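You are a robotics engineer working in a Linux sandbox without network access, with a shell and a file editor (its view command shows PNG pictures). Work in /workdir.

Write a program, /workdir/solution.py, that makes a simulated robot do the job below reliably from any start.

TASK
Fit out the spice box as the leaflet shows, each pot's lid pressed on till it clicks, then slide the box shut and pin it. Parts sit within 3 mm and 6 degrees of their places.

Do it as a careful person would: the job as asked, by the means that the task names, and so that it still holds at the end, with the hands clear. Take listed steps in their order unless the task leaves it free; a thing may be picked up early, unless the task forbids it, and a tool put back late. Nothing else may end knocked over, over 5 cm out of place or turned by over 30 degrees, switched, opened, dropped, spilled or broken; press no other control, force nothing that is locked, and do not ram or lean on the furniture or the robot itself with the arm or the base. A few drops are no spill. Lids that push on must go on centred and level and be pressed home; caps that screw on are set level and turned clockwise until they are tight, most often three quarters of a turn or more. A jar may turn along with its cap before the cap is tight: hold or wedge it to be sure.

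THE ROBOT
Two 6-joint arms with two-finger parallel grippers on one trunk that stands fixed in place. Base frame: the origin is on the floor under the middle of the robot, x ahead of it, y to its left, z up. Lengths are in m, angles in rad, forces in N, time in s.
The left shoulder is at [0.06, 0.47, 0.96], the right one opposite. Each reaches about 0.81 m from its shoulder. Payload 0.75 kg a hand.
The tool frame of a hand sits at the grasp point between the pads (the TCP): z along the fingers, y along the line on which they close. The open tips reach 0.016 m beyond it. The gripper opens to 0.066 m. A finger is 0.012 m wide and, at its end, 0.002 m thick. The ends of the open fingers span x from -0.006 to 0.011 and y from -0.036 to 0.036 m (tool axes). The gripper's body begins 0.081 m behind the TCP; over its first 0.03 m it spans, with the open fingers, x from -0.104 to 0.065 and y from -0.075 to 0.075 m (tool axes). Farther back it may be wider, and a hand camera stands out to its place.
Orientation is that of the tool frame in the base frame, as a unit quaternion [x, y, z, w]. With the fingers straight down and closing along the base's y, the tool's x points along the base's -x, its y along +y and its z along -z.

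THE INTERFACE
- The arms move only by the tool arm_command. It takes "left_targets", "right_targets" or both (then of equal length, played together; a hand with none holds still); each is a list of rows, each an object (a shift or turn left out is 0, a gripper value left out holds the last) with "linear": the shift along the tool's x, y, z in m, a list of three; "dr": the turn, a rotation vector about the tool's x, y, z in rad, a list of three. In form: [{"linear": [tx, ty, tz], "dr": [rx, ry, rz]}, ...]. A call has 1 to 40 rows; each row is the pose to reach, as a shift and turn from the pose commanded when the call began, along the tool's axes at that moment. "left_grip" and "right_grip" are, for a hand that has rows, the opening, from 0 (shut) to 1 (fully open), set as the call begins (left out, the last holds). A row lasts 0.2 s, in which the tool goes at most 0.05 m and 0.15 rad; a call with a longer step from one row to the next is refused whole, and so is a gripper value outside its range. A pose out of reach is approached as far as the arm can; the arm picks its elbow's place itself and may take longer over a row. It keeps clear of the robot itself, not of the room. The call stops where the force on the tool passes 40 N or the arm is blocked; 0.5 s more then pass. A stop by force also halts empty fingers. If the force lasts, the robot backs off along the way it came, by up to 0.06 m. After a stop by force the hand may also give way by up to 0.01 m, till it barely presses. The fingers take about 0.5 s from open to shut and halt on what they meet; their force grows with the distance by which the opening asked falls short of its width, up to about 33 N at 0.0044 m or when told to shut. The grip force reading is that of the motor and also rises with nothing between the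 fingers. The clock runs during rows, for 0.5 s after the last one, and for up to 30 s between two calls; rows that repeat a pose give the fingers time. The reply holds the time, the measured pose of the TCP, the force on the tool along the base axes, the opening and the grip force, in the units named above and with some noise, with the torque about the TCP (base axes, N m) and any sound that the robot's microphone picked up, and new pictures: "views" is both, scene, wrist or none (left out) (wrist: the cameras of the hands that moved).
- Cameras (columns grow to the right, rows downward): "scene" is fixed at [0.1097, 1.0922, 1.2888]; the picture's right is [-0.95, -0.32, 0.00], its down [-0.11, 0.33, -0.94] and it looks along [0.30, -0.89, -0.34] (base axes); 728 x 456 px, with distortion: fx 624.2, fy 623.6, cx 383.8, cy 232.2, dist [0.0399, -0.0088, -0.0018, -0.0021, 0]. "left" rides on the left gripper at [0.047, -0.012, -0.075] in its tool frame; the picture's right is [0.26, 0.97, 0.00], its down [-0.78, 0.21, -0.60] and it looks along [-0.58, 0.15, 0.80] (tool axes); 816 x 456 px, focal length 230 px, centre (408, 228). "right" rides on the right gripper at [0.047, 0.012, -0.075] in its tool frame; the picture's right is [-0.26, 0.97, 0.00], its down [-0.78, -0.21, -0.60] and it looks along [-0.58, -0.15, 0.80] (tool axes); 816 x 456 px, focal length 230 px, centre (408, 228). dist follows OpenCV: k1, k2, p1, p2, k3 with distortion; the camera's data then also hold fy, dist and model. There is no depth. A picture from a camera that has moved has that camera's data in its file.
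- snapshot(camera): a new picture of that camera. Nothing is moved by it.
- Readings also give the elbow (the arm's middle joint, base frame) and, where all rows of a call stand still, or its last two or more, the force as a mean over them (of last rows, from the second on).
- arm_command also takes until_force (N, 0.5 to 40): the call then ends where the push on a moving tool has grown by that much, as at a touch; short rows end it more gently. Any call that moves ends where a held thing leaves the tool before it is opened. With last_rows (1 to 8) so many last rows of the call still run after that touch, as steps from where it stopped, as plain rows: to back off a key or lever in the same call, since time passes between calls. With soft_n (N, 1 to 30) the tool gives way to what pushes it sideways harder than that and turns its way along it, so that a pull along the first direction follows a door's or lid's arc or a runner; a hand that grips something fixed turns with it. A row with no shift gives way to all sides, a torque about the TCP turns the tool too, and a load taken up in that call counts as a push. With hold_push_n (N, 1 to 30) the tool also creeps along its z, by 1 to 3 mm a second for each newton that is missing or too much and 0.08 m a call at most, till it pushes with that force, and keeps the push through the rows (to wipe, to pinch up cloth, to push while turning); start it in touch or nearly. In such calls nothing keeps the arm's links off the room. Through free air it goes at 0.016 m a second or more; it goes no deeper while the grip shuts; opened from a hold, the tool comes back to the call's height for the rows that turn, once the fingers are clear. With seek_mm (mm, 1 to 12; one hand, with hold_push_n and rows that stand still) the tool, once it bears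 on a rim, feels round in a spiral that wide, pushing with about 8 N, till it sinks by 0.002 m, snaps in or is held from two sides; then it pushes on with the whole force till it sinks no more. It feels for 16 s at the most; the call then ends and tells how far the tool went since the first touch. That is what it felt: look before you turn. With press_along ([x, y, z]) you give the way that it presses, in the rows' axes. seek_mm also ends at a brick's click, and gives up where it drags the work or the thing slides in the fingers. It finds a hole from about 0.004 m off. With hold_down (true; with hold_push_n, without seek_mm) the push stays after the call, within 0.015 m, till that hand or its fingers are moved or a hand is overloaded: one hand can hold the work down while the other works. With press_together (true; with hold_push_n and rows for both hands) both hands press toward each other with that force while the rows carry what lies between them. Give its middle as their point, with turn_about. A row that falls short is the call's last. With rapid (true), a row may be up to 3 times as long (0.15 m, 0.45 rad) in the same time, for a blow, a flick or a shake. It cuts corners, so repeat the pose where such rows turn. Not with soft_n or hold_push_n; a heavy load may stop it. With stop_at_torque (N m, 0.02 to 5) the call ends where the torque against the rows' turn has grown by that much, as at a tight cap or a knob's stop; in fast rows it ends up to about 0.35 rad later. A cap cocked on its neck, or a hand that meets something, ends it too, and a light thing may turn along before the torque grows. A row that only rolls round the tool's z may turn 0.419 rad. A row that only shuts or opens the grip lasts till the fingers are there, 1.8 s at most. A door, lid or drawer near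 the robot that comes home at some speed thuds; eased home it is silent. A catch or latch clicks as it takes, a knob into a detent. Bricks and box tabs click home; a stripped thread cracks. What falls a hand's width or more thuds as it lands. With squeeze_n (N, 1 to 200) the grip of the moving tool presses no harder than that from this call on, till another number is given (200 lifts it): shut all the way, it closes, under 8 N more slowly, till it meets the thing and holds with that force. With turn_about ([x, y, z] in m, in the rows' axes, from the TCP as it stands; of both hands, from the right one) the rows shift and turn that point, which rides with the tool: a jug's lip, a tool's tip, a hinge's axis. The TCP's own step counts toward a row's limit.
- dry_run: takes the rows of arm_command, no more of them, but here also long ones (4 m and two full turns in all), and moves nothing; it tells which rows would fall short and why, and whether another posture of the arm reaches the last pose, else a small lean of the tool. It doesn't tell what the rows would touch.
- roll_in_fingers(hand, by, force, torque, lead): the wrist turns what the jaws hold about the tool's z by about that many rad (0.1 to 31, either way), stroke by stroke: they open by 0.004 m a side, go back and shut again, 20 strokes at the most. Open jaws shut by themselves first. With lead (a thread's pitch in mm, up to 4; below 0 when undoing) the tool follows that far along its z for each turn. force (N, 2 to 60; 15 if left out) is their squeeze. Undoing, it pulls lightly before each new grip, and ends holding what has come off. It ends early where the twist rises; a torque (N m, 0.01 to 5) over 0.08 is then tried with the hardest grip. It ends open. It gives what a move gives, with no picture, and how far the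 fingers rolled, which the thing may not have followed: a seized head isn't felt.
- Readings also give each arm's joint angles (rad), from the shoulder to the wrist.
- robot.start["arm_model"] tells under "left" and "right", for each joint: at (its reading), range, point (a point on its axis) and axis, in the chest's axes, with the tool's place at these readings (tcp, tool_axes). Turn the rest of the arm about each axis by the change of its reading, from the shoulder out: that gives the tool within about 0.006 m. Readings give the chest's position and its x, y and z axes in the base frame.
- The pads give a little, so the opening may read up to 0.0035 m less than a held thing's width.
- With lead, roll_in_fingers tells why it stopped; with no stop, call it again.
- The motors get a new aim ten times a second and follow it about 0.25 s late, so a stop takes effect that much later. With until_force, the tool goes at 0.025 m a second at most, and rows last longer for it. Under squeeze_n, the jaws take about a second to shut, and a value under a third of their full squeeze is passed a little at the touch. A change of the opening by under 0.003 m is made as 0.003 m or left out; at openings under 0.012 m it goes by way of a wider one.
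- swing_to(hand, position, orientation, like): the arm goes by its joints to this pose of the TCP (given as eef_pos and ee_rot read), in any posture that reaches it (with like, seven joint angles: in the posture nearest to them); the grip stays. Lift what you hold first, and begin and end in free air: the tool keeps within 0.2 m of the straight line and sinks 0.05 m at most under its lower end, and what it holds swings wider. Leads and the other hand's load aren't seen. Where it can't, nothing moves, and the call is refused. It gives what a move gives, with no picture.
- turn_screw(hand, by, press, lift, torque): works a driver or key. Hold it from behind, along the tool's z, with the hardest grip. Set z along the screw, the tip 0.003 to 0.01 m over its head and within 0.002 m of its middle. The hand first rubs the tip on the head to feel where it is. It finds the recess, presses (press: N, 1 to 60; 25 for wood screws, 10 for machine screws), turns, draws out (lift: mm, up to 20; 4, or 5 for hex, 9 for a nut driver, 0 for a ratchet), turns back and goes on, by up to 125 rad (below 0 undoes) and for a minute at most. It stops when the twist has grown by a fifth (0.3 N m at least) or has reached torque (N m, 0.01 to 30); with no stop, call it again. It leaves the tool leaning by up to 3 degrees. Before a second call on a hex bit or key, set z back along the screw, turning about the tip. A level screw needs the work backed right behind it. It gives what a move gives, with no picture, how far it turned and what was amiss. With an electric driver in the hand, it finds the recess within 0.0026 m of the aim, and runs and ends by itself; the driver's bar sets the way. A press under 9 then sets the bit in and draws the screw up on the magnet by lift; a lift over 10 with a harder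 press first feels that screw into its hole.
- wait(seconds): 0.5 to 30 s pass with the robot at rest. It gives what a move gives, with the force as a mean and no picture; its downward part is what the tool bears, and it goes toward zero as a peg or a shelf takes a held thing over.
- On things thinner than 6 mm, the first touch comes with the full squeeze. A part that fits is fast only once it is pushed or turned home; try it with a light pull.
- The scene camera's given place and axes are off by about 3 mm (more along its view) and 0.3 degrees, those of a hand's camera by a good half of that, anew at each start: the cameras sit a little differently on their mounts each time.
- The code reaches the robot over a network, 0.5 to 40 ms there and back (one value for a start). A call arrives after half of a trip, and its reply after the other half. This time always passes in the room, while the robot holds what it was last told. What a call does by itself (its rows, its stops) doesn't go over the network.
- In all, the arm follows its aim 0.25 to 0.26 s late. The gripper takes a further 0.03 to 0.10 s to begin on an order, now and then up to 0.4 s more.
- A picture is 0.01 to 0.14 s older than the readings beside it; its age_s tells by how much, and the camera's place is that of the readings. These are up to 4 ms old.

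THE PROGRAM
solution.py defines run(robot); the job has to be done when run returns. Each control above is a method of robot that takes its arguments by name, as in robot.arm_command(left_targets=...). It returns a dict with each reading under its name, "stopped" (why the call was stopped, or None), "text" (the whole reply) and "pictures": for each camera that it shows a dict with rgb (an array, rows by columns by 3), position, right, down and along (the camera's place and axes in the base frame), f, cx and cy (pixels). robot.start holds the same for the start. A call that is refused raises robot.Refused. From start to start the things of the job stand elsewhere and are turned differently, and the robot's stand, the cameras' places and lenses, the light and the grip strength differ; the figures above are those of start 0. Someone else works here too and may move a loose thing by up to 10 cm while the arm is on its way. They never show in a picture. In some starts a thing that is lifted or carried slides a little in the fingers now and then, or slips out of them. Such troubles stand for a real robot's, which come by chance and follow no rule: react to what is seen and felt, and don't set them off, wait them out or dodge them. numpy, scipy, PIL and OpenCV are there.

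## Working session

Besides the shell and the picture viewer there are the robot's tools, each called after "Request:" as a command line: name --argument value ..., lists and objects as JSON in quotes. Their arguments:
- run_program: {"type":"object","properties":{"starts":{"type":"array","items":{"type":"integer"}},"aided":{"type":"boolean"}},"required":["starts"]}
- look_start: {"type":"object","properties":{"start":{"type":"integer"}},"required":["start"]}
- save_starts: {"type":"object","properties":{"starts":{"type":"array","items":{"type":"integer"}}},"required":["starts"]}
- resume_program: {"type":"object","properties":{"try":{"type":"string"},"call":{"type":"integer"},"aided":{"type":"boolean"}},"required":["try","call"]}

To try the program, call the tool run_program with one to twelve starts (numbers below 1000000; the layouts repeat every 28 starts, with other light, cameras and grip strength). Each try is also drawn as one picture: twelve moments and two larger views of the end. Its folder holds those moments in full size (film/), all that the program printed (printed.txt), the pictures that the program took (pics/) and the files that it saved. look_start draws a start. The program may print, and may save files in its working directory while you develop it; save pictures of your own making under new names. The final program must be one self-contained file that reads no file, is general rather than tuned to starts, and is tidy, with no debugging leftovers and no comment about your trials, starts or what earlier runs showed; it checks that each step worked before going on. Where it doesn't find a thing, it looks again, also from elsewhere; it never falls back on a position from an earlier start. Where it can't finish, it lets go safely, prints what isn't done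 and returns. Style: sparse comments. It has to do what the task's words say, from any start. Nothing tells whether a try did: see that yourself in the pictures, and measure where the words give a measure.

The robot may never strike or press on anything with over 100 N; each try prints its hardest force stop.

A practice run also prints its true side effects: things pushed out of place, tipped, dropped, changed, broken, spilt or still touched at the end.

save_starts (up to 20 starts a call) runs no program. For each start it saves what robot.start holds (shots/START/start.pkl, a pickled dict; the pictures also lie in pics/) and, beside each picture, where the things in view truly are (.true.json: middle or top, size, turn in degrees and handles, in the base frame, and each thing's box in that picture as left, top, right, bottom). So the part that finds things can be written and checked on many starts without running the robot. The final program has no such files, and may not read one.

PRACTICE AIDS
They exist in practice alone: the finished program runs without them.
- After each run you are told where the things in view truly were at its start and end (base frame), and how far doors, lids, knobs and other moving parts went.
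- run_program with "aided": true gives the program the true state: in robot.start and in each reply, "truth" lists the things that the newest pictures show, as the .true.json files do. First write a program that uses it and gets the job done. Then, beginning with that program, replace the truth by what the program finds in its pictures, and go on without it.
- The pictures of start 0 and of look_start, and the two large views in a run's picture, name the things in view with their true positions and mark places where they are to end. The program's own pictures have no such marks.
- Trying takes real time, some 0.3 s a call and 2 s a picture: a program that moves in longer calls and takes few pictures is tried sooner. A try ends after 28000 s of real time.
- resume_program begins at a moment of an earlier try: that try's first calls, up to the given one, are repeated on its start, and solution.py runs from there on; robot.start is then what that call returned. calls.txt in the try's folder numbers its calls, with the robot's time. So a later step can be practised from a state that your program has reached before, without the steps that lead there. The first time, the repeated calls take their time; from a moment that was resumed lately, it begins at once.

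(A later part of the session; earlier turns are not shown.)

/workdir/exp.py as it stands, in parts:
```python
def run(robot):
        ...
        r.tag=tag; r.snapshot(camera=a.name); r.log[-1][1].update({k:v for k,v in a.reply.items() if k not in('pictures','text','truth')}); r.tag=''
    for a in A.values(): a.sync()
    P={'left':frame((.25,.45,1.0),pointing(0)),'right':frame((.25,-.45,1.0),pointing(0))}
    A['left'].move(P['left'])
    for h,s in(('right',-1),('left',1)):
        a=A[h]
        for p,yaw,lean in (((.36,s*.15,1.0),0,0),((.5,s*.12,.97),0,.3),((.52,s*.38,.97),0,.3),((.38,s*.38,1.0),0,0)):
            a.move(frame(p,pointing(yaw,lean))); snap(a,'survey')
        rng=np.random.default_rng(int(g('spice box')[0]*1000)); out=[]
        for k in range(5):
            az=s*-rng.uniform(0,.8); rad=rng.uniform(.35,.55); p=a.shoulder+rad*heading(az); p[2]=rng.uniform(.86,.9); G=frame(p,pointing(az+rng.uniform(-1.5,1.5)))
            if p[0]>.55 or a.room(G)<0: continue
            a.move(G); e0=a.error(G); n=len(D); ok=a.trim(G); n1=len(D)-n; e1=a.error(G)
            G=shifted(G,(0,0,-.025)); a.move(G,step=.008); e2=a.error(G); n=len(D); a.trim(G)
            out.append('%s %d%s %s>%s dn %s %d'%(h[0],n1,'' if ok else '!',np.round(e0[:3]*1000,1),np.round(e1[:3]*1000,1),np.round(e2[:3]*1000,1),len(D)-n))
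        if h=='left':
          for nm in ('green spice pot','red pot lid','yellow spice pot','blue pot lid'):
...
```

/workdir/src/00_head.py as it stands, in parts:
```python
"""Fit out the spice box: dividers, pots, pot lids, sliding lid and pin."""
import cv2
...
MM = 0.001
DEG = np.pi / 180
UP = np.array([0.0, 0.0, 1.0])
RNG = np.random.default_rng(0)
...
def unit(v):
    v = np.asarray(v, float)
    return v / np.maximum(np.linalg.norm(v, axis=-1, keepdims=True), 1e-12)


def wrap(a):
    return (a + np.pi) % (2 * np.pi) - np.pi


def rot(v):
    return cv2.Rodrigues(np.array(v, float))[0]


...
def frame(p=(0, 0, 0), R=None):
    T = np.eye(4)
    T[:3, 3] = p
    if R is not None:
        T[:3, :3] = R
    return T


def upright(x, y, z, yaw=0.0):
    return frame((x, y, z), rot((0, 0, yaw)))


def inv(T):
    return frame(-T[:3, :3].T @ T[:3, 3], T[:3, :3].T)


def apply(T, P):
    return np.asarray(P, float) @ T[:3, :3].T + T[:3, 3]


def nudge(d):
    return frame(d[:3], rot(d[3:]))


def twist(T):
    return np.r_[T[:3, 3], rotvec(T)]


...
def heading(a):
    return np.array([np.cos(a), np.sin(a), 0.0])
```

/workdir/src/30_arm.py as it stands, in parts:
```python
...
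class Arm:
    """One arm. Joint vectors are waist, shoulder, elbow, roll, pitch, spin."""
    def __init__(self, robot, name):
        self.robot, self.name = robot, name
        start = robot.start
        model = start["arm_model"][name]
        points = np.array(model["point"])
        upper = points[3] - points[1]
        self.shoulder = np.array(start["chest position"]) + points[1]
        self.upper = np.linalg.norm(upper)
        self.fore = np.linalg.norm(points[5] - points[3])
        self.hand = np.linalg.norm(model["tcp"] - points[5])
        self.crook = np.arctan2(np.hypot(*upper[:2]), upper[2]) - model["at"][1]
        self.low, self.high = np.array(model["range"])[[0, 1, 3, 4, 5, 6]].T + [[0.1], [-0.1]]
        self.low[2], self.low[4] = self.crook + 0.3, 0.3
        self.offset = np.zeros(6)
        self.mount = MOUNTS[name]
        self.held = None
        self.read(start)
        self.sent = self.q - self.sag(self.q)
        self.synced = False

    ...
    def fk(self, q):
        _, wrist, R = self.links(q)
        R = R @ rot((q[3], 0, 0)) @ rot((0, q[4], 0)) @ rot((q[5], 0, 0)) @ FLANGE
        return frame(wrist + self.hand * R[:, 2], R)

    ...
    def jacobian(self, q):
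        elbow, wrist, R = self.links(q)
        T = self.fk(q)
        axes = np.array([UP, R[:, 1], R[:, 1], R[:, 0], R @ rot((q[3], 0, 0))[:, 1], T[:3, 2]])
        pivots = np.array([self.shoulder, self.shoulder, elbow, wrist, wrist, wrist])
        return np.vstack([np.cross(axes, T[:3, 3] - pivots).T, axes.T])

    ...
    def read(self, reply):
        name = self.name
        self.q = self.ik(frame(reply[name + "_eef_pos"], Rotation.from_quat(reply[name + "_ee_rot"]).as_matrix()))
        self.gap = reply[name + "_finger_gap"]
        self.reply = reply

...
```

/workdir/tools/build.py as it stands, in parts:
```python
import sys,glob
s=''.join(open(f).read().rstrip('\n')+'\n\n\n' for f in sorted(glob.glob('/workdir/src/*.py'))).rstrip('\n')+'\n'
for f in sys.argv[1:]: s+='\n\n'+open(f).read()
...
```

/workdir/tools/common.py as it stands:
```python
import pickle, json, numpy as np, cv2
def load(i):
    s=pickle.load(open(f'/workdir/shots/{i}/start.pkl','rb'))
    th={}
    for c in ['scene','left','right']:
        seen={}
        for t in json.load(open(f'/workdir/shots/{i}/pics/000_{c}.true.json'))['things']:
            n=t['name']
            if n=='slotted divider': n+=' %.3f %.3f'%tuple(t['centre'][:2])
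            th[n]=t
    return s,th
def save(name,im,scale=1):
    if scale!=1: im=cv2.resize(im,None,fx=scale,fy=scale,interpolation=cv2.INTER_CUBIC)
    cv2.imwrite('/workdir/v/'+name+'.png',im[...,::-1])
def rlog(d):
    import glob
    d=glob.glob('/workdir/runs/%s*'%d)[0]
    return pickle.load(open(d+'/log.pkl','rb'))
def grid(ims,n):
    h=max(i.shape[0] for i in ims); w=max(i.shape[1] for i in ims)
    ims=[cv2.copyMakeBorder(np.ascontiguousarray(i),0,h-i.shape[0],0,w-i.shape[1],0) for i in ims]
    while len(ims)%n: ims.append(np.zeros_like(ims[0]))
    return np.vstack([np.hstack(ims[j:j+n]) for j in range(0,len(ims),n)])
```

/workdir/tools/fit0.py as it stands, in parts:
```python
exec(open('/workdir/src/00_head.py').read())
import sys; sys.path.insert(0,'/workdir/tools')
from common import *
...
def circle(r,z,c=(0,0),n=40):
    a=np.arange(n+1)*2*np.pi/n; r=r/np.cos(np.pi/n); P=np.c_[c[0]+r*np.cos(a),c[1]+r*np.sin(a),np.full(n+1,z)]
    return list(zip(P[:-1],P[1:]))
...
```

```bash
cd /workdir && cat > src/10_shapes.py <<'E'
# ---------------------------------------------------------------- shapes

class Shape:
    """A part in its own frame, given in mm.

    lines are edges (a, b); rings are circular edges (radius, z, x, y); drums are solids about z
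    (radius, z, radius, z); blocks are solids (low corner, high corner); skin maps a colour to points of it.
    """

    def __init__(self, lines=(), rings=(), drums=(), blocks=(), skin=None, step=3.5):
        self.drums = np.array(drums, float).reshape(-1, 4) * MM
        self.blocks = np.array(blocks, float).reshape(-1, 2, 3) * MM
        self.skin = {colour: np.array(points, float) * MM for colour, points in (skin or {}).items()}
        self.step = step * MM
        parts = [self.along(np.array(a) * MM, np.array(b) * MM) for a, b in lines]
        for radius, z, *middle in rings:
            a = np.linspace(0, 2 * np.pi, max(12, int(2 * np.pi * radius / step)), endpoint=False)
            out = np.c_[np.cos(a), np.sin(a), 0 * a]
            parts.append(((radius * out + [*(middle or (0, 0)), z]) * MM, np.cross(UP, out)))
        self.points, self.tangents = (np.vstack(column) for column in zip(*parts))
        self.low, self.high = self.points.min(0), self.points.max(0)
        self.middle = (self.low + self.high) / 2
        self.radius = np.hypot(*self.points[:, :2].T).max()

    def along(self, a, b):
        n = max(1, int(np.linalg.norm(b - a) / self.step))
        return a + np.outer((np.arange(n) + 0.5) / n, b - a), np.tile(unit(b - a), (n, 1))

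    def edges(self, eye):
        """Edge points and tangents, with the outline of the drums as seen from `eye`."""
        parts = [(self.points, self.tangents)]
        far, towards = np.hypot(*eye[:2]), np.arctan2(eye[1], eye[0])
        for r0, z0, r1, z1 in self.drums:
            r = r0 + (r1 - r0) * (eye[2] - z0) / (z1 - z0)
            if abs(r) < 0.9 * far:
                for side in (-1, 1):
                    out = heading(towards + side * np.arccos(r / far))
                    parts.append(self.along(r0 * out + z0 * UP, r1 * out + z1 * UP))
        return (np.vstack(column) for column in zip(*parts))

    def hides(self, P, eye, shrink=0.4 * MM):
        """Which points the solids hide from `eye`."""
        d = eye - P
        d[np.abs(d) < 1e-9] = 1e-9
        hidden = np.zeros(len(P), bool)
        for low, high in self.blocks:
            a, b = (low + shrink - P) / d, (high - shrink - P) / d
            hidden |= np.maximum(np.minimum(a, b).max(1), 0) < np.minimum(np.maximum(a, b).min(1), 1)
        for r0, z0, r1, z1 in self.drums:
            square = (d[:, :2] ** 2).sum(1)
            mid = -(P[:, :2] * d[:, :2]).sum(1) / square
            half = np.sqrt(np.maximum(mid ** 2 - ((P[:, :2] ** 2).sum(1) - (min(r0, r1) - shrink) ** 2) / square, 0))
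            a, b = (z0 + shrink - P[:, 2]) / d[:, 2], (z1 - shrink - P[:, 2]) / d[:, 2]
            hidden |= np.maximum(np.maximum(np.minimum(a, b), mid - half), 0) < np.minimum(np.maximum(a, b), mid + half)
        return hidden


def mirrored(lines, *axes):
    lines = np.array(lines, float)
    for axis in axes:
        lines = np.vstack([lines, lines * np.where(np.arange(3) == axis, -1, 1)])
    return list(lines)


def outline(*corners):
    return list(zip(corners[:-1], corners[1:]))


def spots(xs, ys, z):
    return [(x, y, z) for x in xs for y in ys]


def circlet(radius, z, n=8):
    return [radius * heading(2 * np.pi * k / n) + z * UP for k in range(n)]


def box_shape():
    a, b, top, sill, floor = 73.6, 71.0, 68.7, 55.8, 6.3
    lines = mirrored(outline((-64.5, 62, top), (a, 62, top), (a, b, top), (-a, b, top), (-a, b, 0), (a, b, 0), (a, b, top))
                     + [((-64.5, 62, floor), (59.4, 62, floor)), ((-a, 0, top), (-a, b, top)),
                        ((-64.5, 0, top), (-64.5, 62, top)), ((a, 0, sill), (a, 62, sill)),
                        ((59.4, 0, sill), (59.4, 62, sill))]
                     + [((x, 0, z), (x, y, z)) for x, y, z in ((a, b, 0), (-a, b, 0), (-64.5, 62, floor), (59.4, 62, floor))], 1)
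    blocks = [((-a, -b, 0), (a, b, floor)), ((-a, -b, 0), (a, -62, top)), ((-a, 62, 0), (a, b, top)),
              ((-a, -b, 0), (-64.5, b, top)), ((59.4, -b, 0), (a, b, sill))]
    skin = spots((-69,), (-60, -20, 20, 60), top) + spots((-30, 0, 30, 60), (-66.5, 66.5), top) + spots((66,), (-40, 40), sill)
    return Shape(lines, [(4.0, sill, 66.5, 0)], blocks=blocks, skin={"walnut": skin})


def cover_shape():
    a, b, plate, top = 71.0, 65.5, 5.0, 17.5
    lines = mirrored([((-65, b, 3.6), (a, b, 3.6)), ((-65, b, 0), (a, b, 0)), ((a, 0, 0), (a, b, 0)),
                      ((-a, 0, 3), (-a, 59, 3)), ((a, 61.3, plate), (a, 61.3, top))]
                     + outline((a, 0, top), (a, 61.3, top), (57, 61.3, top), (57, 0, top))
                     + outline((57, 61.3, top), (57, 61.3, plate), (57, 0, plate)) + [((57, 61.3, plate), (a, 61.3, plate))], 1)
    blocks = [((-68, -b, 0), (a, b, 3.6)), ((-66, -64, 0), (a, 64, plate)), ((57, -61.3, 0), (a, 61.3, top))]
    return Shape(lines, [(43.1, plate, -5.2, 0), (4.0, top, 64, 0)], blocks=blocks,
                 skin={"maple": spots((-58, 40), (-52, 52), plate) + spots((-5,), (-54, 54), plate),
                       "walnut": spots((64,), (-50, -32, -15, 15, 32, 50), top)})


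def rack_shape():
    lines = [line for z in (0, 17) for line in outline((-35, -110, z), (35, -110, z), (35, 80, z), (-35, 80, z), (-35, -110, z))]
    lines += [((x, y, 0), (x, y, 17)) for x in (-35, 35) for y in (-110, 80)]
    return Shape(lines, blocks=[((-35, -110, 0), (35, 80, 17))],
                 skin={"oak": spots((-18, 18), (-100, -82), 17) + spots((-10, 10), (74,), 17) + spots((-31,), (-40, 0, 40), 17)})


def divider_shape():
    lines = mirrored([((4, 2, 38), (57.5, 2, 38)), ((4, 2, 0), (57.5, 2, 0)), ((61.5, 2, 4), (61.5, 2, 34))], 0, 1)
    return Shape(lines, blocks=[((-61.5, -2, 0), (61.5, 2, 38))], skin={"maple": spots((-45, -30, -15, 15, 30, 45), (0,), 38)})


def pot_shape(colour=None, outer=25, inner=20.5, rim=24.2, top=32, shoulder=31):
    return Shape(rings=[(rim, top), (inner, top), (outer, 0.5)], drums=[(outer, 0, outer, shoulder)],
                 skin={colour: circlet(outer, 14, 16), "rim": circlet(22.4, top)}, step=2.5)


def lid_shape(colour=None, outer=25, under=7, over=11.5, knob=6.5, top=22):
    return Shape(rings=[(outer, under), (outer, over), (knob, top)],
                 drums=[(outer, under, outer, over), (knob, over, knob, top)],
                 skin={colour: circlet(19, over) + circlet(12, over, 4) + [(0, 0, top)]}, step=2.5)


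def pin_shape(head=7, neck=33, shaft=3, taper=4, tip=1.5, top=45):
    return Shape(rings=[(head, top), (head, neck), (tip, 0)],
                 drums=[(tip, 0, shaft, taper), (shaft, taper, shaft, neck), (head, neck, head, top)],
                 skin={"brass": [(0, 0, z) for z in (10, 17, 24, 31, 36, 39, 42)]}, step=2.0)


# The finger at +y, measured from its pad, and the places of the hand cameras, in the tool frame.
FINGER_EDGES = np.array([[(-2.1, 0.15, 15.03), (-26.51, 6.83, -53.3)], [(7.68, 2.23, 16.3), (18.65, 24.85, -37.11)],
                         [(-16.44, 7.12, -55.75), (17, 7.57, -55.83)], [(10.62, 5.79, -44.04), (19.48, 7.26, -53.47)],
                         [(-0.98, -0.02, 15.64), (7.99, 0.15, 16.01)], [(2.01, 2.04, -3.69), (10.25, 6.06, -44.08)],
                         [(1.04, 2.16, -3.05), (-17.99, 7.32, -56.34)]])
FINGER_CORNERS = np.array([(-2, 0, 16), (8, 0, 16), (8, 2.3, 16), (-2, 2.3, 16), (18.7, 25, -37), (-27, 7, -54),
                           (-27, 25, -54), (19, 5, -40), (26, 28, -48), (27, 7, -52)])
MOUNTS = {"left": nudge(np.array([0.047, -0.0126, -0.076, -0.5440, -0.4184, 1.2638])),
          "right": nudge(np.array([0.047, 0.0126, -0.076, -0.4478, -0.5823, 1.7594]))}


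def fingers(points, gap):
    """Points of one finger (mm), placed on both fingers at this opening."""
    return [(points + (0, gap / MM / 2, 0)) * (1, side, 1) for side in (-1, 1)]
E
cat > src/20_vision.py <<'E'
# ---------------------------------------------------------------- pictures

FOCAL = 229.7
CENTRE = np.array([407.5, 227.5])
TABLE = 0.74

# Colours against the table's: mean and spread of log(red / green), log(blue / green) and log(brightness).
COLOURS = {"red": ((1.25, 0.15, -0.3), (0.4, 0.2, 0.6)), "yellow": ((0.15, -1.1, 0.0), (0.13, 0.4, 0.6)),
           "green": ((-0.9, -0.4, -0.4), (0.35, 0.25, 0.6)), "blue": ((-0.6, 0.9, -0.2), (0.3, 0.3, 0.7)),
           "walnut": ((0.6, -0.3, -0.5), (0.18, 0.16, 0.6)), "maple": ((0.06, -0.2, 0.25), (0.07, 0.14, 0.25)),
           "oak": ((0.27, -0.28, -0.5), (0.09, 0.14, 0.35)), "rim": ((0.12, -0.3, 0.1), (0.1, 0.16, 0.35)),
           "brass": ((0.22, -0.9, -0.3), (0.14, 0.4, 0.6))}


def project(P):
    return FOCAL * P[..., :2] / np.maximum(P[..., 2:], 0.003) + CENTRE


def lookup(image, u):
    x, y = np.clip(np.rint(u), 0, [image.shape[1] - 1, image.shape[0] - 1]).astype(int).reshape(-1, 2).T
    return image[y, x].reshape(u.shape[:-1] + image.shape[2:])


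def image_motion(R, C, T):
    """For camera points C on edges along T: the edges' normals, and how far a shift moves the points along them."""
    normal = unit(np.c_[T[:, 2] * C[:, 1] - T[:, 1] * C[:, 2], T[:, 0] * C[:, 2] - T[:, 2] * C[:, 0]])
    z = np.maximum(C[:, 2:], 0.003)
    return normal, np.c_[normal, -(normal * C[:, :2]).sum(1, keepdims=True) / z] * FOCAL / z @ R


class Match:
    """A shape's pose in the camera frame, with the information behind it and how well its edges were met."""

    def __init__(self, X, info=None, pull=None, quality=0.0, seen=0.0):
        self.X, self.info, self.pull, self.quality, self.seen = X, info, pull, quality, seen


class View:
    """One picture of a hand camera."""

    def __init__(self, arm, rgb):
        self.arm, self.q, self.rgb = arm, arm.q, rgb
        self.image = np.sqrt(rgb.astype(np.float32) * 255)
        self.free = np.zeros(rgb.shape[:2], np.uint8)
        self.free[4:-4, 4:-4] = 1
        for corners in fingers(FINGER_CORNERS, arm.gap):
            hull = cv2.convexHull(np.rint(project(apply(inv(arm.mount), corners * MM))).astype(np.int32))
            cv2.fillConvexPoly(self.free, hull, 0)
            cv2.polylines(self.free, [hull], True, 0, 7)
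        self.cache = {}

    @property
    def camera(self):
        return self.arm.fk(self.q + self.arm.offset) @ self.arm.mount

    def shows(self, C):
        return (C[..., 2] > 0.01) & (lookup(self.free, project(C)) > 0)

    def colour(self, name):
        """How much each pixel looks like this colour, from 0 to 1."""
        if "tone" not in self.cache:
            rgb = cv2.GaussianBlur(self.rgb.astype(np.float32), (0, 0), 0.8) + 5
            tone = np.log(np.dstack([rgb[..., 0] / rgb[..., 1], rgb[..., 2] / rgb[..., 1], rgb.max(2)]))
            C = apply(inv(self.camera), spots(np.arange(0.34, 0.7, 0.006), np.arange(-0.52, 0.46, 0.01), TABLE))
            table = lookup(tone, project(C[self.shows(C)])).reshape(-1, 3)
            table = table[(np.abs(table[:, :2] - (0.06, -0.22)) < (0.2, 0.26)).all(1)]
            if len(table) > 150:
                self.arm.table_tone = np.median(table, 0)
            self.cache["tone"] = tone - self.arm.table_tone.astype(np.float32)
        if name not in self.cache:
            mean, spread = np.float32(COLOURS[name])
            self.cache[name] = 1 / (1 + ((((self.cache["tone"] - mean) / spread) ** 2).sum(2) / 7) ** 3)
        return self.cache[name]

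    def contrast(self):
        """For eight directions, how near each pixel is to an edge across that direction."""
        if "contrast" not in self.cache:
            gx, gy = (cv2.Sobel(cv2.GaussianBlur(self.image, (0, 0), 0.7), -1, k, 1 - k) / 8 for k in (1, 0))
            xx, xy, yy = (gx * gx).sum(2), (gx * gy).sum(2), (gy * gy).sum(2)
            maps = []
            for c, s, _ in map(heading, np.arange(8) * np.pi / 8):
                across = np.float32(c * c) * xx + np.float32(2 * c * s) * xy + np.float32(s * s) * yy
                strong = (across / (xx + yy + 30)) ** 3
                maps.append(cv2.GaussianBlur(cv2.dilate(strong, np.ones((3, 3))), (0, 0), 1.2))
            self.cache["contrast"] = np.dstack(maps)
        return self.cache["contrast"]

    def visible(self, X, P, solids, shrink=0.4 * MM):
        """Which points P of the frame X are in plain view; solids are (shape, pose in the camera frame)."""
        C = apply(X, P)
        ok = self.shows(C)
        for shape, Y in solids:
            if ok.any():
                back = inv(Y)
                ok[ok] = ~shape.hides(apply(back, C[ok]), back[:3, 3], shrink)
        return ok

    def likeness(self, shape, X, others=()):
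        """How well the picture has the shape's colours at this pose: the worst colour counts."""
        scores = []
        for colour, P in shape.skin.items():
            ok = self.visible(X, P, [*others, (shape, X)][:len(others) + (colour != "brass")])
            if ok.sum() >= 2:
                scores.append(lookup(self.colour(colour), project(apply(X, P[ok]))).mean())
        return min(scores, default=0.0)

    def peaks(self, u, normal, reach):
        """The four strongest edges within `reach` pixels along each normal: their offsets and weights."""
        s = np.arange(-reach - 3, reach + 3.01, 0.5)
        profile = 0
        for k in range(-2, 3):
            at = np.float32((u + k * normal[:, ::-1] * (-1, 1))[:, None] + s[:, None] * normal[:, None])
            profile = profile + cv2.remap(self.image, at[..., 0], at[..., 1], cv2.INTER_LINEAR, None, cv2.BORDER_REPLICATE)
        g = np.linalg.norm(gaussian_filter1d(profile, 1.2, axis=1, order=1), axis=2) * 0.4
        tops = np.where((g[:, 1:-1] > g[:, :-2]) & (g[:, 1:-1] >= g[:, 2:]) & (np.abs(s[1:-1]) <= reach), g[:, 1:-1], 0)
        k, row = np.argsort(-tops, 1)[:, :4], np.arange(len(u))[:, None]
        a, b, c, strength = g[row, k], g[row, k + 1], g[row, k + 2], tops[row, k]
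        offsets = s[k + 1] + np.clip(0.25 * (a - c) / np.minimum(a - 2 * b + c, -1e-9), -0.5, 0.5)
        return offsets, strength ** 2 / (strength ** 2 + 16) * np.sqrt(strength / (strength.max(1, keepdims=True) + 1e-6))

    def fit(self, shape, guess, prior, others=()):
        """Fit a shape to the picture's edges; `prior` is the covariance of the guess, in the shape's frame."""
        X, stiff, reach = guess, np.linalg.inv(prior + 1e-9 * np.eye(6)), None
        for _ in range(6):
            P, T = shape.edges(inv(X)[:3, 3])
            facing = ~shape.hides(P, inv(X)[:3, 3])
            ok = facing & self.visible(X, P, others)
            if ok.sum() < 8:
                return Match(guess)
            P, T, C = P[ok], T[ok] @ X[:3, :3].T, apply(X, P[ok])
            normal, J = image_motion(X[:3, :3], C, T)
            J = np.c_[J, np.cross(P, J)]
            spacing = np.linalg.norm(project(C + shape.step * T) - project(C), axis=1)
            share = np.minimum(spacing / 5, 1)
            last = reach == 3
            reach = int(np.clip(reach / 3 if reach else 2.7 * np.sqrt(np.percentile((J @ prior * J).sum(1), 85)) + 2, 3, 30))
            offsets, weights = self.peaks(project(C), normal, reach)
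            d, w, met = consensus(J, offsets, weights, share, stiff, twist(inv(guess) @ X), reach)
            X = X @ nudge(d)
            if last:
                break
        A = J.T * w * share / 0.5 ** 2
        return Match(X, A @ J, A @ (met - J @ d), (w * spacing).sum() / spacing.sum(), ok.sum() / facing.sum())


def consensus(J, offsets, weights, share, stiff, gone, reach):
    """The pose step that most edge points agree on, with each point's weight and offset."""
    width = max(0.7, reach / 10)
    steps = np.zeros((1, 6))
    if reach > 3:
        chance = (weights ** 3 * share[:, None]).ravel() + 1e-9
        pick = RNG.choice(len(chance), (900, 7), p=chance / chance.sum())
        A = J[pick // 4] * (np.arange(7) < RNG.integers(3, 8, (900, 1)))[..., None]
        b = (A * offsets.ravel()[pick][..., None]).sum(1) - stiff @ gone
        steps = np.vstack([steps, np.linalg.solve(A.transpose(0, 2, 1) @ A + stiff, b[..., None])[..., 0]])
    for k in range(7):
        some = slice(None, None, 1 + len(J) // 120 if k == 0 else 1)
        votes = weights[some] * np.exp(-0.5 * (((steps @ J[some].T)[..., None] - offsets[some]) / width) ** 2)
        score = (votes.max(2) * share[some]).sum(1) * some.step - 0.5 * ((steps + gone) @ stiff * (steps + gone)).sum(1)
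        best = np.argsort(-score)[:12]
        w, met = votes[best].max(2), offsets[some][np.arange(votes.shape[1]), votes[best].argmax(2)]
        if k < 6:
            A = J[some].T * (w * share[some] * some.step / width ** 2)[:, None]
            steps = np.linalg.solve(A @ J[some] + stiff, A @ met[..., None] - (stiff @ gone)[:, None])[..., 0]
    return steps[best[0]], w[0], met[0]


def calibrate_camera(arm, shots):
    """Find the camera's place on the hand from the fingers' edges in pictures (rgb, opening)."""
    prior = np.diag(np.array([1.5 * MM] * 3 + [0.0018] * 3) ** 2)
    nominal = inv(MOUNTS[arm.name])
    info, pull = np.linalg.inv(prior), np.zeros(6)
    ends = FINGER_EDGES + 0.07 * (FINGER_EDGES[:, ::-1] - FINGER_EDGES)
    for rgb, gap in shots:
        view = View(arm, rgb)
        view.free[4:-4, 4:-4] = 1
        match = view.fit(Shape(np.vstack(fingers(ends, gap)), step=2), nominal, prior)
        info += match.info
        pull += match.info @ twist(inv(nominal) @ match.X) + match.pull
    arm.mount = inv(nominal @ nudge(np.linalg.solve(info, pull)))
E
sed -i 's/        self.held = None/        self.table_tone = np.array([0.06, -0.22, 5.1])\n        self.held = None/' src/30_arm.py
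cat > tools/lib.py <<'E'
import sys,glob,time
sys.path.insert(0,'/workdir/tools')
for f in sorted(glob.glob('/workdir/src/*.py')): exec(compile(open(f).read(),f,'exec'))
from common import *
np.set_printoptions(suppress=True,linewidth=170,precision=2)
class Fake:
    def __init__(s,st): s.start=st
def draw(view,items,s=2,gam=.8,crop=None,mask=True):
    """items: (shape,X[,others])"""
    im=cv2.resize(((view.rgb/255.)**gam*255).astype('u1'),None,fx=s,fy=s,interpolation=cv2.INTER_CUBIC)
    if mask:
        m=cv2.resize(view.free,None,fx=s,fy=s,interpolation=cv2.INTER_NEAREST); cv2.drawContours(im,cv2.findContours(m,cv2.RETR_LIST,cv2.CHAIN_APPROX_NONE)[0],-1,(255,0,255),1)
    for it in items:
        sh,X=it[:2]; P,T=sh.edges(inv(X)[:3,3]); ok=view.visible(X,P,[(sh,X)]+[o[:2] for o in items if o is not it])
        for q in project(apply(X,P[ok])): cv2.circle(im,tuple(np.round(((q+.5)*s-.5)*16).astype(int)),12,(0,255,255),-1,cv2.LINE_AA,4)
    if crop is not None:
        c,w,h=crop; x=int(np.clip(c[0]*s-w/2,0,im.shape[1]-w)); y=int(np.clip(c[1]*s-h/2,0,im.shape[0]-h)); im=im[y:y+h,x:x+w]
    return im
def cov(*s): return np.diag(np.array(s,float)**2)
def shapefit(views,maker,par,free,iters=8):
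    """views: [view,X]"""
    par=dict(par); m=len(free)
    for it in range(iters):
        sh=maker(**par); H=np.eye(m+6*len(views)); H[m:,m:]*=1e3; g=np.zeros(len(H)); rs=[]
        alt=[maker(**{**par,k:par[k]+1e-4}) for k in free]
        for j,(v,X,*oth) in enumerate(views):
            eye=inv(X)[:3,3]; P,T=sh.edges(eye); ok=v.visible(X,P,[(sh,X)]+oth); C=apply(X,P[ok])
            n,J3=image_motion(X[:3,:3],C,T[ok]@X[:3,:3].T); off,w=v.peaks(project(C),n,3)
            e=w*np.exp(-.5*(off/(1.5 if it<iters/2 else .7))**2); k=e.argmax(1); r=np.arange(len(k)); ww=e[r,k]; o=off[r,k]
            J=np.zeros((len(k),len(H))); J[:,m+6*j:m+6*j+6]=np.c_[J3,np.cross(P[ok],J3)]
            for i,a in enumerate(alt):
                P2,_=a.edges(eye)
                if len(P2)==len(P): J[:,i]=((P2-P)[ok]*J3).sum(1)/1e-4
            H+=J.T@(ww[:,None]*J); g+=J.T@(ww*o); rs.append(ww.mean())
        d=np.linalg.solve(H,g)
        for i,k in enumerate(free): par[k]+=d[i]
        for j,v in enumerate(views): v[1]=v[1]@nudge(d[m+6*j:m+6*j+6])
    print({k:round(float(v),2) for k,v in par.items()},np.round(rs,2))
    return par
E
cat > t.py <<'E'
exec(open('tools/lib.py').read())
VP=[];VL=[]
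for s in (3,14,19,20):
    st,L=rlog('007_start%d'%s); a=Arm(Fake(st),'left')
    t0=time.time(); calibrate_camera(a,[(st['pictures']['left']['rgb'],.0661)]); print(twist(inv(MOUNTS['left'])@a.mount)*1000,time.time()-t0)
    for tag,r,c in L:
        if tag and tag!='survey':
            a.read(r); v=View(a,r['pictures']['left']['rgb']); t=[t for t in st['truth'] if t['name']==tag][0]
            sh=(pot_shape if 'spice' in tag else lid_shape)(tag.split()[0]); X=inv(v.camera)@upright(*t['centre'][:2],TABLE)
            t0=time.time(); m=v.fit(sh,X,cov(.01,.01,.008,.04,.04,.01)); print(tag,round(m.quality,2),round(m.seen,2),twist(inv(X)@m.X)*1000,round(v.likeness(sh,m.X),2),round(time.time()-t0,3))
            (VP if 'spice' in tag else VL).append([v,m.X])
pp=shapefit(VP,pot_shape,dict(outer=25,inner=20.5,rim=24.2,top=32,shoulder=31),['inner','rim','top'])
pl=shapefit(VL,lid_shape,dict(outer=25,under=7,over=11.5,knob=6.5,top=22),['under','over','knob'])
save('a',grid([draw(v,[(sh,X)],3,crop=(project(X[:3,3]),420,420)) for VV,sh in((VP,pot_shape(**pp)),(VL,lid_shape(**pl))) for v,X in VV[2:6]],4))
E
python3 t.py
```

```text
[ 0.49  1.23 -1.61 -0.42  2.64  1.2 ] 0.04073739051818848
yellow spice pot 0.44 0.96 [  2.67  -5.2   -5.11  39.48 -33.13   0.09] 0.87 0.058
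yellow spice pot 0.71 1.0 [  3.58  -3.92  -0.02  -2.56 -56.44  -0.01] 0.93 0.059
blue pot lid 0.67 0.96 [  0.44  -9.38  -1.12   0.84 -23.22   0.  ] 0.94 0.052
blue pot lid 0.74 1.0 [  3.22  -4.95  -4.79 -43.11 -31.46   0.03] 0.98 0.052
[ 1.33 -0.17 -1.21 -0.76  1.37 -0.62] 0.028707027435302734
red pot lid 0.67 1.0 [ 0.06  1.08 -1.69 31.28 17.75  0.01] 0.99 0.051
red pot lid 0.72 1.0 [ 1.31  0.99 -3.98 53.12  1.65 -0.03] 0.96 0.052
yellow spice pot 0.57 1.0 [  1.04   0.69   0.71  52.25 -17.1   -0.06] 0.88 0.06
yellow spice pot 0.78 1.0 [  1.27  -0.01   0.78  -3.11 -24.81  -0.  ] 0.93 0.06
blue pot lid 0.69 1.0 [-0.55  2.04 -1.48 37.42 17.52  0.01] 0.95 0.051
blue pot lid 0.75 1.0 [ 0.7   1.6  -2.88 60.8  -7.25 -0.02] 0.97 0.054
[ 0.97 -1.57  1.52 -0.03  1.77 -3.39] 0.0337679386138916
green spice pot 0.61 1.0 [  1.82   1.64   0.24  18.12 -34.25   0.01] 0.92 0.068
green spice pot 0.85 1.0 [  0.    -0.94   1.42 -14.05 -24.12  -0.  ] 0.83 0.067
red pot lid 0.69 1.0 [  2.04   2.83  -2.29  -3.53 -17.33  -0.  ] 0.99 0.06
red pot lid 0.74 1.0 [-0.31  0.07 -2.92 39.86 28.3   0.02] 0.98 0.058
[ 1.67  0.98  1.85 -2.55  3.37 -0.81] 0.03278493881225586
green spice pot 0.59 1.0 [  5.    -1.88   0.92  51.47 -58.32   0.  ] 0.89 0.065
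green spice pot 0.82 1.0 [  1.12   0.09  -0.92  18.01 -32.74   0.  ] 0.72 0.069
blue pot lid 0.64 1.0 [  5.74  -2.68  -1.24  16.35 -33.8   -0.  ] 0.96 0.062
blue pot lid 0.76 1.0 [  1.46   0.6   -4.91  -9.37 -11.78   0.  ] 0.97 0.057
{'outer': 25.0, 'inner': 20.83, 'rim': 24.8, 'top': 30.76, 'shoulder': 31.0} [0.46 0.81 0.7  0.77 0.57 0.77 0.49 0.75]
{'outer': 25.0, 'under': 7.65, 'over': 11.0, 'knob': 6.99, 'top': 22.0} [0.8  0.73 0.82 0.77 0.82 0.74 0.83 0.78 0.77 0.81]
```

View /workdir/v/a.png

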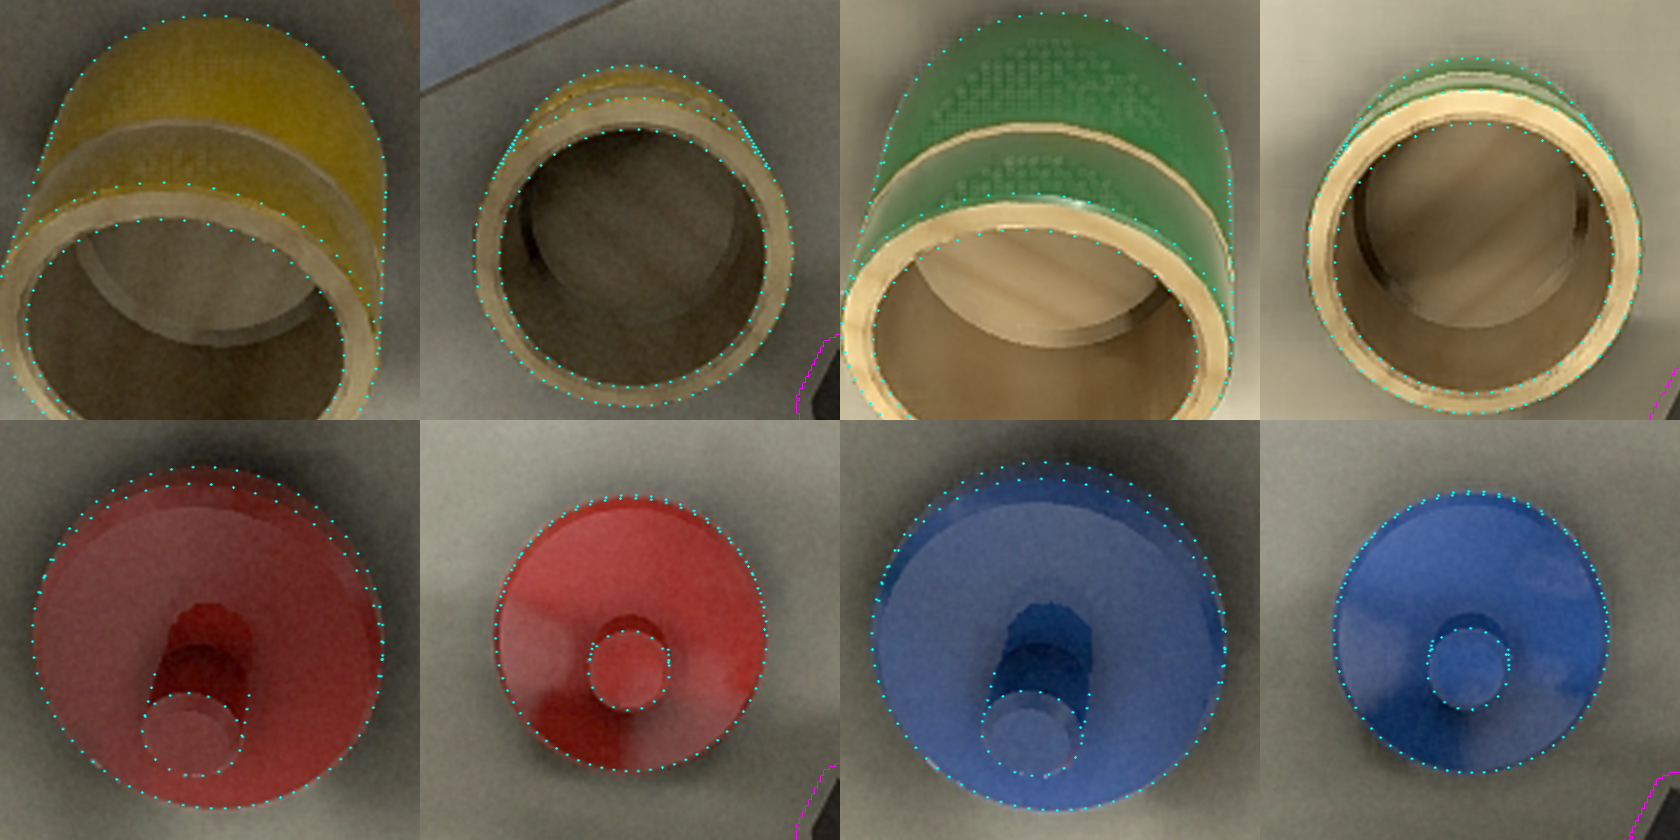

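```bash
cd /workdir && python3 - <<'E'
s=open('src/10_shapes.py').read()
a=s.index('def pot_shape'); b=s.index('def pin_shape')
s=s[:a]+'''def pot_shape(colour=None, outer=25, inner=21.0, rim=24.4, top=31.7, foot=0.8):
    return Shape(rings=[(rim, top), (inner, top - 0.5), (outer, foot)], drums=[(outer, 0, outer, 31)],
                 skin={colour: circlet(outer, 14, 16), "rim": circlet(22.6, 32)}, step=2.5)


def lid_shape(colour=None, outer=25, under=7, over=11, knob=7, top=21):
    return Shape(rings=[(outer, under), (outer, over), (knob, top)],
                 drums=[(outer, under, outer, over), (knob, over, knob, top)],
                 skin={colour: circlet(19, over) + circlet(12, over, 4) + [(0, 0, top)]}, step=2.5)


'''+s[b:]
open('src/10_shapes.py','w').write(s)
E
cat > src/40_world.py <<'E'
# ---------------------------------------------------------------- what is where

def spread(*sigmas):
    return np.diag(np.square(sigmas))


class Thing:
    """A part. It lies on the table, sits in another part, or is held; `local` is its pose there."""

    def __init__(self, name, shape, rests=(np.eye(4),), turns=0):
        self.name, self.shape, self.rests, self.turns = name, shape, rests, turns
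        self.rest = rests[0]
        self.place = self.holder = self.local = self.index = None

    @property
    def known(self):
        return self.holder is not None or self.place is not None

    @property
    def pose(self):
        if self.holder is not None:
            return self.holder.pose @ self.local
        return self.lying(self.place)

    def lying(self, place):
        return upright(place[0], place[1], TABLE, place[2]) @ self.rest

    def put_in(self, holder, local):
        self.holder, self.local, self.place = holder, local, None


class World:
    """A Kalman filter over the arms' joint errors and the places of the things on the table."""

    def __init__(self, arms, things):
        self.arms, self.things = arms, things
        for k, arm in enumerate(arms):
            arm.index, arm.seen_at = slice(6 * k, 6 * k + 6), arm.q
        for k, thing in enumerate(things):
            thing.index = slice(12 + 3 * k, 15 + 3 * k)
        self.cov = np.eye(12 + 3 * len(things)) * 0.035 ** 2

    def loosen(self, thing, shift, turn):
        self.cov[thing.index, thing.index] += spread(shift, shift, turn if thing.turns else 0)

    def lay(self, thing, place, shift, turn, rest=None):
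        thing.place, thing.holder = np.array(place, float), None
        thing.rest = thing.rest if rest is None else rest
        self.cov[thing.index], self.cov[:, thing.index] = 0, 0
        self.loosen(thing, shift, turn)

    def occluders(self, view, but):
        back = inv(view.camera)
        return [(t.shape, back @ t.pose) for t in self.things if t.known and t is not but]

    def relative(self, view, thing):
        """The thing's pose in the camera frame, and its derivative by the filter's state."""
        T, arm = thing.pose, view.arm
        J = arm.jacobian(view.q + arm.offset)
        G = np.zeros((6, len(self.cov)))
        G[:, arm.index] = -J
        G[:3, arm.index] -= np.cross(J[3:].T, T[:3, 3] - arm.fk(view.q + arm.offset)[:3, 3]).T
        G[:2, thing.index] = np.c_[np.eye(2), np.cross(UP, T[:3, 3] - thing.place)[:2]]
        G[5, thing.index.stop - 1] = 1
        return inv(view.camera) @ T, np.vstack([T[:3, :3].T @ G[:3], T[:3, :3].T @ G[3:]])

    def misfit(self, X, shape):
        """Covariance of the errors in one picture that don't average out."""
        middle = apply(X, shape.middle)
        far, size = np.linalg.norm(middle), np.linalg.norm(shape.high - shape.low)
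        ray, pixel = X[:3, :3].T @ unit(middle), far / FOCAL
        C = spread(*[0.2 * MM + 0.3 * pixel] * 3, *[0.002 + 0.8 * pixel / size] * 3)
        C[:3, :3] += np.outer(ray, ray) * (far * (0.003 + 0.9 * pixel / size)) ** 2
        return C

    def absorb(self, view, thing, match):
        soften = np.linalg.inv(np.eye(6) + match.info @ self.misfit(match.X, thing.shape))
        info, gone = soften @ match.info, 0
        for _ in range(3):
            X, G = self.relative(view, thing)
            gain = self.cov @ G.T @ np.linalg.inv(np.eye(6) + info @ G @ self.cov @ G.T)
            total = gain @ (soften @ match.pull + info @ (np.dot(G, gone + np.zeros(len(self.cov))) - twist(inv(match.X) @ X)))
            for arm in self.arms:
                arm.offset = arm.offset + (total - gone)[arm.index]
            for other in self.things:
                if other.place is not None:
                    other.place = other.place + (total - gone)[other.index]
            gone = total
        self.cov = self.cov - gain @ info @ G @ self.cov
        self.cov = (self.cov + self.cov.T) / 2

    def in_view(self, view, thing):
        """The share of the thing's edges that this picture should show."""
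        X = inv(view.camera) @ thing.pose
        if np.linalg.norm(X[:3, 3]) > 0.5:
            return 0.0
        P = thing.shape.points[~thing.shape.hides(thing.shape.points, inv(X)[:3, 3])]
        return view.visible(X, P, self.occluders(view, thing)).mean()

    def convincing(self, view, thing, match, least=0.45):
        return match.quality > least and view.likeness(thing.shape, match.X, self.occluders(view, thing)) > 0.4

    def track(self, view, thing):
        """Look for a thing at the place where it should be."""
        X, G = self.relative(view, thing)
        match = view.fit(thing.shape, X, G @ self.cov @ G.T + self.misfit(X, thing.shape), self.occluders(view, thing))
        if match.seen > 0.3 and self.convincing(view, thing, match):
            self.absorb(view, thing, match)
            return True
        return False

    def candidates(self, view, thing, rest):
        """Places on the table at which the picture has roughly the thing's colours and edges."""
        shape, back = thing.shape, inv(view.camera)
        colour, skin = next(iter(shape.skin.items()))
        size = np.linalg.norm(shape.high - shape.low)
        cell = 0.007 if size > 0.1 else 0.003
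        grid = np.stack(np.meshgrid(np.arange(0.26, 0.86, cell), np.arange(-0.66, 0.6, cell),
                                    TABLE + apply(rest, skin)[:, 2].mean()), -1)[:, :, 0]
        C = apply(back, grid)
        heat = lookup(view.colour(colour), project(C)) * view.shows(C) * (np.linalg.norm(C, axis=2) < 0.5)
        heat = cv2.GaussianBlur(np.float32(heat), (0, 0), 0.22 * size / cell)
        tops = np.argwhere((heat == cv2.dilate(heat, np.ones((7, 7)))) & (heat > (0.04 if thing.turns else 0.12)))
        offsets = np.array(spots(*[np.arange(-7, 8) * cell] * 2, 0))
        yaws = np.arange(thing.turns or 1) * 2 * np.pi / (thing.turns or 1)
        found = []
        for top in sorted(map(tuple, tops), key=lambda top: -heat[top])[:5]:
            for yaw in yaws:
                X = back @ upright(*grid[top][:2], TABLE, yaw) @ rest
                shifts = (offsets @ back[:3, :3].T)[:, None]
                P, T = shape.edges(inv(X)[:3, 3])
                keep = np.flatnonzero(~shape.hides(P, inv(X)[:3, 3]))[::1 + len(P) // 130]
                normal = image_motion(X[:3, :3], apply(X, P[keep]), T[keep] @ X[:3, :3].T)[0]
                bins = np.rint(np.arctan2(normal[:, 1], normal[:, 0]) * 8 / np.pi).astype(int) % 8
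                C = apply(X, P[keep]) + shifts
                ok = view.shows(C)
                edges = lookup(view.contrast(), project(C))[:, np.arange(len(keep)), bins]
                score = (edges * ok).sum(1) / (ok.sum(1) + 0.3 * len(keep))
                for name, P in shape.skin.items():
                    C = apply(X, P) + shifts
                    score *= np.minimum(0.25 + lookup(view.colour(name), project(C)).mean(1) * 1.5, 1)
                k = score.argmax()
                found.append((score[k], np.r_[(grid[top] + offsets[k])[:2], yaw]))
        best = []
        for score, place in sorted(found, key=lambda entry: -entry[0]):
            if score > 0.15 and all(np.hypot(*(place - other)[:2]) > size / 3 or abs(wrap((place - other)[2])) > 0.6 for other in best):
                best.append(place)
        return best[:6]

    def search(self, view, thing, rests=None):
        """Look for a thing anywhere in the picture."""
        before, results = (thing.place, thing.rest, thing.holder, self.cov.copy()), []
        for rest in rests or thing.rests:
            for place in self.candidates(view, thing, rest):
                self.lay(thing, place, 0.004, 0.09, rest)
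                X, G = self.relative(view, thing)
                prior = G @ self.cov @ G.T + self.misfit(X, thing.shape)
                match = view.fit(thing.shape, X, prior, self.occluders(view, thing))
                if match.seen > 0.6 and self.convincing(view, thing, match, 0.5) and not self.taken(thing):
                    results.append((match.quality, place, rest, match))
        thing.place, thing.rest, thing.holder, self.cov = before
        if not results:
            return False
        _, place, rest, match = max(results, key=lambda result: result[0])
        self.lay(thing, place, 0.03, 0.5, rest)
        self.absorb(view, thing, match)
        return True

    def taken(self, thing):
        """Whether another thing already lies at this thing's place."""
        for other in self.things:
            if other is not thing and other.place is not None:
                P = apply(inv(other.pose), apply(thing.pose, thing.shape.middle))
                if (np.abs(P - other.shape.middle) < (other.shape.high - other.shape.low) / 2)[:2].all():
                    return True
        return False

    def observe(self, view, seek=()):
        """Update from one picture; returns the things that it showed."""
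        arm = view.arm
        moved = np.linalg.norm(view.q - arm.seen_at)
        self.cov[arm.index, arm.index] += np.eye(6) * (0.0008 ** 2 + 0.002 ** 2 * moved)
        arm.seen_at, seen = view.q, []
        for thing in self.things:
            if thing.place is not None and self.in_view(view, thing) > 0.35 and self.track(view, thing):
                seen.append(thing)
            elif thing in seek and self.search(view, thing):
                seen.append(thing)
        return seen


COLOUR_CELLS = {"red": (-1, 1), "yellow": (1, 1), "green": (-1, -1), "blue": (1, -1)}


def make_things():
    lying = frame((-0.025, 0, 0.007), rot((0, np.pi / 2, 0)))
    things = [Thing("box", box_shape(), turns=36), Thing("rack", rack_shape(), turns=36),
              Thing("sliding lid", cover_shape(), turns=36)]
    things += [Thing(f"{colour} pot lid", lid_shape(colour)) for colour in COLOUR_CELLS]
    things += [Thing(f"{colour} pot", pot_shape(colour)) for colour in COLOUR_CELLS]
    things += [Thing("pin", pin_shape(), [lying], turns=24)]
    return things + [Thing(name, divider_shape(), turns=18) for name in ("lower divider", "upper divider")]
E
cat >> tools/lib.py <<'E'
def truth_of(T):
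    out={}
    for t in T:
        n=t['name']
        n={'spice box':'box','locking pin':'pin'}.get(n,n).replace('spice pot','pot')
        if 'rack' in n: n='rack'
        if 'sliding' in n: n='sliding lid'
        out[n]=t
    return out
def drawworld(w,v,s=1,**k):
    b=inv(v.camera); return draw(v,[(t.shape,b@t.pose) for t in w.things if t.known],s,**k)
E
cat > t.py <<'E'
exec(open('tools/lib.py').read())
for s in (3,14,19,20):
    st,L=rlog('007_start%d'%s); A={h:Arm(Fake(st),h) for h in('left','right')}; tr=truth_of(st['truth'])
    for h,a in A.items(): calibrate_camera(a,[(st['pictures'][h]['rgb'],.0661)])
    w=World(list(A.values()),make_things()); ims=[]
    for tag,r,c in L:
        if tag=='survey':
            h=list(r['pictures'])[0]; a=A[h]; a.read(r); v=View(a,r['pictures'][h]['rgb']); t0=time.time()
            seen=w.observe(v,[t for t in w.things[:12] if not t.known]); print(h[0],'%.1f'%(time.time()-t0),[t.name for t in seen],np.round(a.offset*1000))
            ims.append(drawworld(w,v))
    print({t.name:(np.round((t.place[:2]-tr[t.name]['centre'][:2])*1000).tolist(),round(t.place[2]/DEG-tr[t.name]['yaw']) if t.turns else 0) if t.known else None for t in w.things if t.name in tr})
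    save('a%d'%s,grid(ims,2))
E
python3 t.py
```

```text
r 1.8 ['box', 'rack', 'sliding lid', 'yellow pot lid', 'blue pot lid'] [ 11.  -5.   1. -48.  26.  -2.]
r 0.8 ['rack', 'sliding lid', 'yellow pot lid', 'red pot'] [ 18. -18.  15. -42.  22.  30.]
r 0.6 ['rack', 'pin'] [ 17.  -9.  10. -44.  25.  30.]
r 0.3 ['box', 'rack', 'sliding lid'] [ 20.  -5.   5. -48.  24.  31.]
l 0.4 ['box', 'green pot lid', 'blue pot lid', 'yellow pot', 'green pot'] [  9. -11.   9. -30.  30.   4.]
l 0.2 ['yellow pot lid'] [ 30.  12. -28. -35.  45.  32.]
l 0.1 [] [ 30.  12. -28. -35.  45.  32.]
l 0.2 ['red pot lid', 'green pot lid', 'blue pot lid', 'yellow pot', 'green pot'] [ 23.  19. -39. -30.  47.  20.]
{'box': ([-2.0, -2.0], -1), 'sliding lid': ([-5.0, -5.0], 359), 'red pot lid': ([1.0, -0.0], 0), 'yellow pot lid': ([-5.0, -200.0], 0), 'green pot lid': ([2.0, 2.0], 0), 'blue pot lid': ([1.0, -1.0], 0), 'red pot': ([1.0, -3.0], 0), 'yellow pot': ([3.0, 0.0], 0), 'green pot': ([1.0, -2.0], 0), 'blue pot': None, 'pin': ([-2.0, -5.0], -90)}
r 2.1 ['box', 'red pot lid', 'yellow pot lid', 'pin'] [ -7.  -7.  -4.  23. -25.   1.]
r 1.1 ['box', 'rack', 'green pot lid'] [ -8.  -3.  -4.  23. -29.  -3.]
r 0.5 ['rack'] [ -9.   0.  -2.  23. -25.  -3.]
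r 0.6 ['box', 'rack', 'sliding lid'] [ -8.   4. -10.  20. -23.  -3.]
l 0.4 ['yellow pot lid', 'green pot lid', 'blue pot lid', 'yellow pot'] [ 38.   1.  19.   7. -12.  39.]
l 0.3 [] [ 38.   1.  19.   7. -12.  39.]
l 0.2 ['green pot'] [ 47. -13.  23.  -5.  -5.  45.]
l 0.2 [] [ 47. -13.  23.  -5.  -5.  45.]
{'box': ([6.0, 3.0], 1), 'sliding lid': ([5.0, 1.0], 360), 'red pot lid': ([-104.0, -159.0], 0), 'yellow pot lid': ([-160.0, 48.0], 0), 'green pot lid': ([223.0, -85.0], 0), 'blue pot lid': ([16.0, 8.0], 0), 'red pot': None, 'yellow pot': ([16.0, 22.0], 0), 'green pot': ([-19.0, 28.0], 0), 'blue pot': None, 'pin': ([116.0, 24.0], 98)}
r 1.8 ['box', 'rack', 'sliding lid', 'red pot lid', 'yellow pot lid', 'blue pot'] [ -7. -10.   0.  27.  21.   2.]
r 0.6 ['rack', 'sliding lid', 'blue pot lid', 'yellow pot'] [-12. -12.   7.  33.  12.   4.]
r 0.4 ['rack', 'red pot lid', 'pin'] [-13. -13.  15.  35.  10.   0.]
r 0.3 ['rack', 'sliding lid', 'blue pot'] [-12. -12.  12.  31.  10.   3.]
l 0.4 ['box', 'yellow pot lid', 'green pot lid', 'blue pot lid', 'yellow pot', 'blue pot'] [-13.  -6.  -0.  19.   6.  28.]
l 0.3 ['red pot lid', 'blue pot lid', 'yellow pot'] [-15. -18.  10.  18.   6.  28.]
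l 0.2 ['blue pot lid', 'yellow pot'] [-15.   4. -15.  23.   5.  27.]
l 0.2 ['box', 'yellow pot lid', 'blue pot lid'] [-15.   5. -16.  21.   4.  32.]
{'box': ([0.0, -2.0], 359), 'sliding lid': ([-3.0, -2.0], 360), 'red pot lid': ([219.0, -472.0], 0), 'yellow pot lid': ([1.0, -1.0], 0), 'green pot lid': ([13.0, -123.0], 0), 'blue pot lid': ([3.0, -2.0], 0), 'red pot': None, 'yellow pot': ([3.0, -3.0], 0), 'green pot': None, 'blue pot': ([-1.0, -2.0], 0), 'pin': ([-3.0, -4.0], 269)}
r 1.8 ['rack', 'sliding lid', 'yellow pot lid', 'blue pot lid', 'yellow pot', 'pin'] [-8. -9. -6. 18.  0.  3.]
r 0.6 ['box', 'sliding lid', 'red pot lid'] [-21.  -4.  -2.  22.   3. -34.]
r 0.2 [] [-21.  -4.  -2.  22.   3. -34.]
r 0.2 ['sliding lid', 'pin'] [-23. -12.  10.  26.   0. -37.]
l 0.3 ['red pot lid', 'yellow pot lid', 'green pot lid', 'red pot', 'yellow pot'] [ 17. -11.  -0. -26.   5.  54.]
l 0.3 ['box', 'red pot lid', 'yellow pot lid', 'green pot lid'] [ 10. -15.  11. -25.   4.  44.]
l 0.2 [] [ 10. -15.  11. -25.   4.  44.]
l 0.2 ['yellow pot lid', 'yellow pot'] [  9.  -3. -12. -22.   8.  38.]
{'box': ([2.0, 1.0], -1), 'sliding lid': ([-0.0, -2.0], 0), 'red pot lid': ([2.0, 1.0], 0), 'yellow pot lid': ([2.0, 2.0], 0), 'green pot lid': ([9.0, -118.0], 0), 'blue pot lid': ([-78.0, -44.0], 0), 'red pot': ([3.0, 8.0], 0), 'yellow pot': ([2.0, 2.0], 0), 'green pot': None, 'blue pot': None, 'pin': ([44.0, 148.0], 181)}
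```

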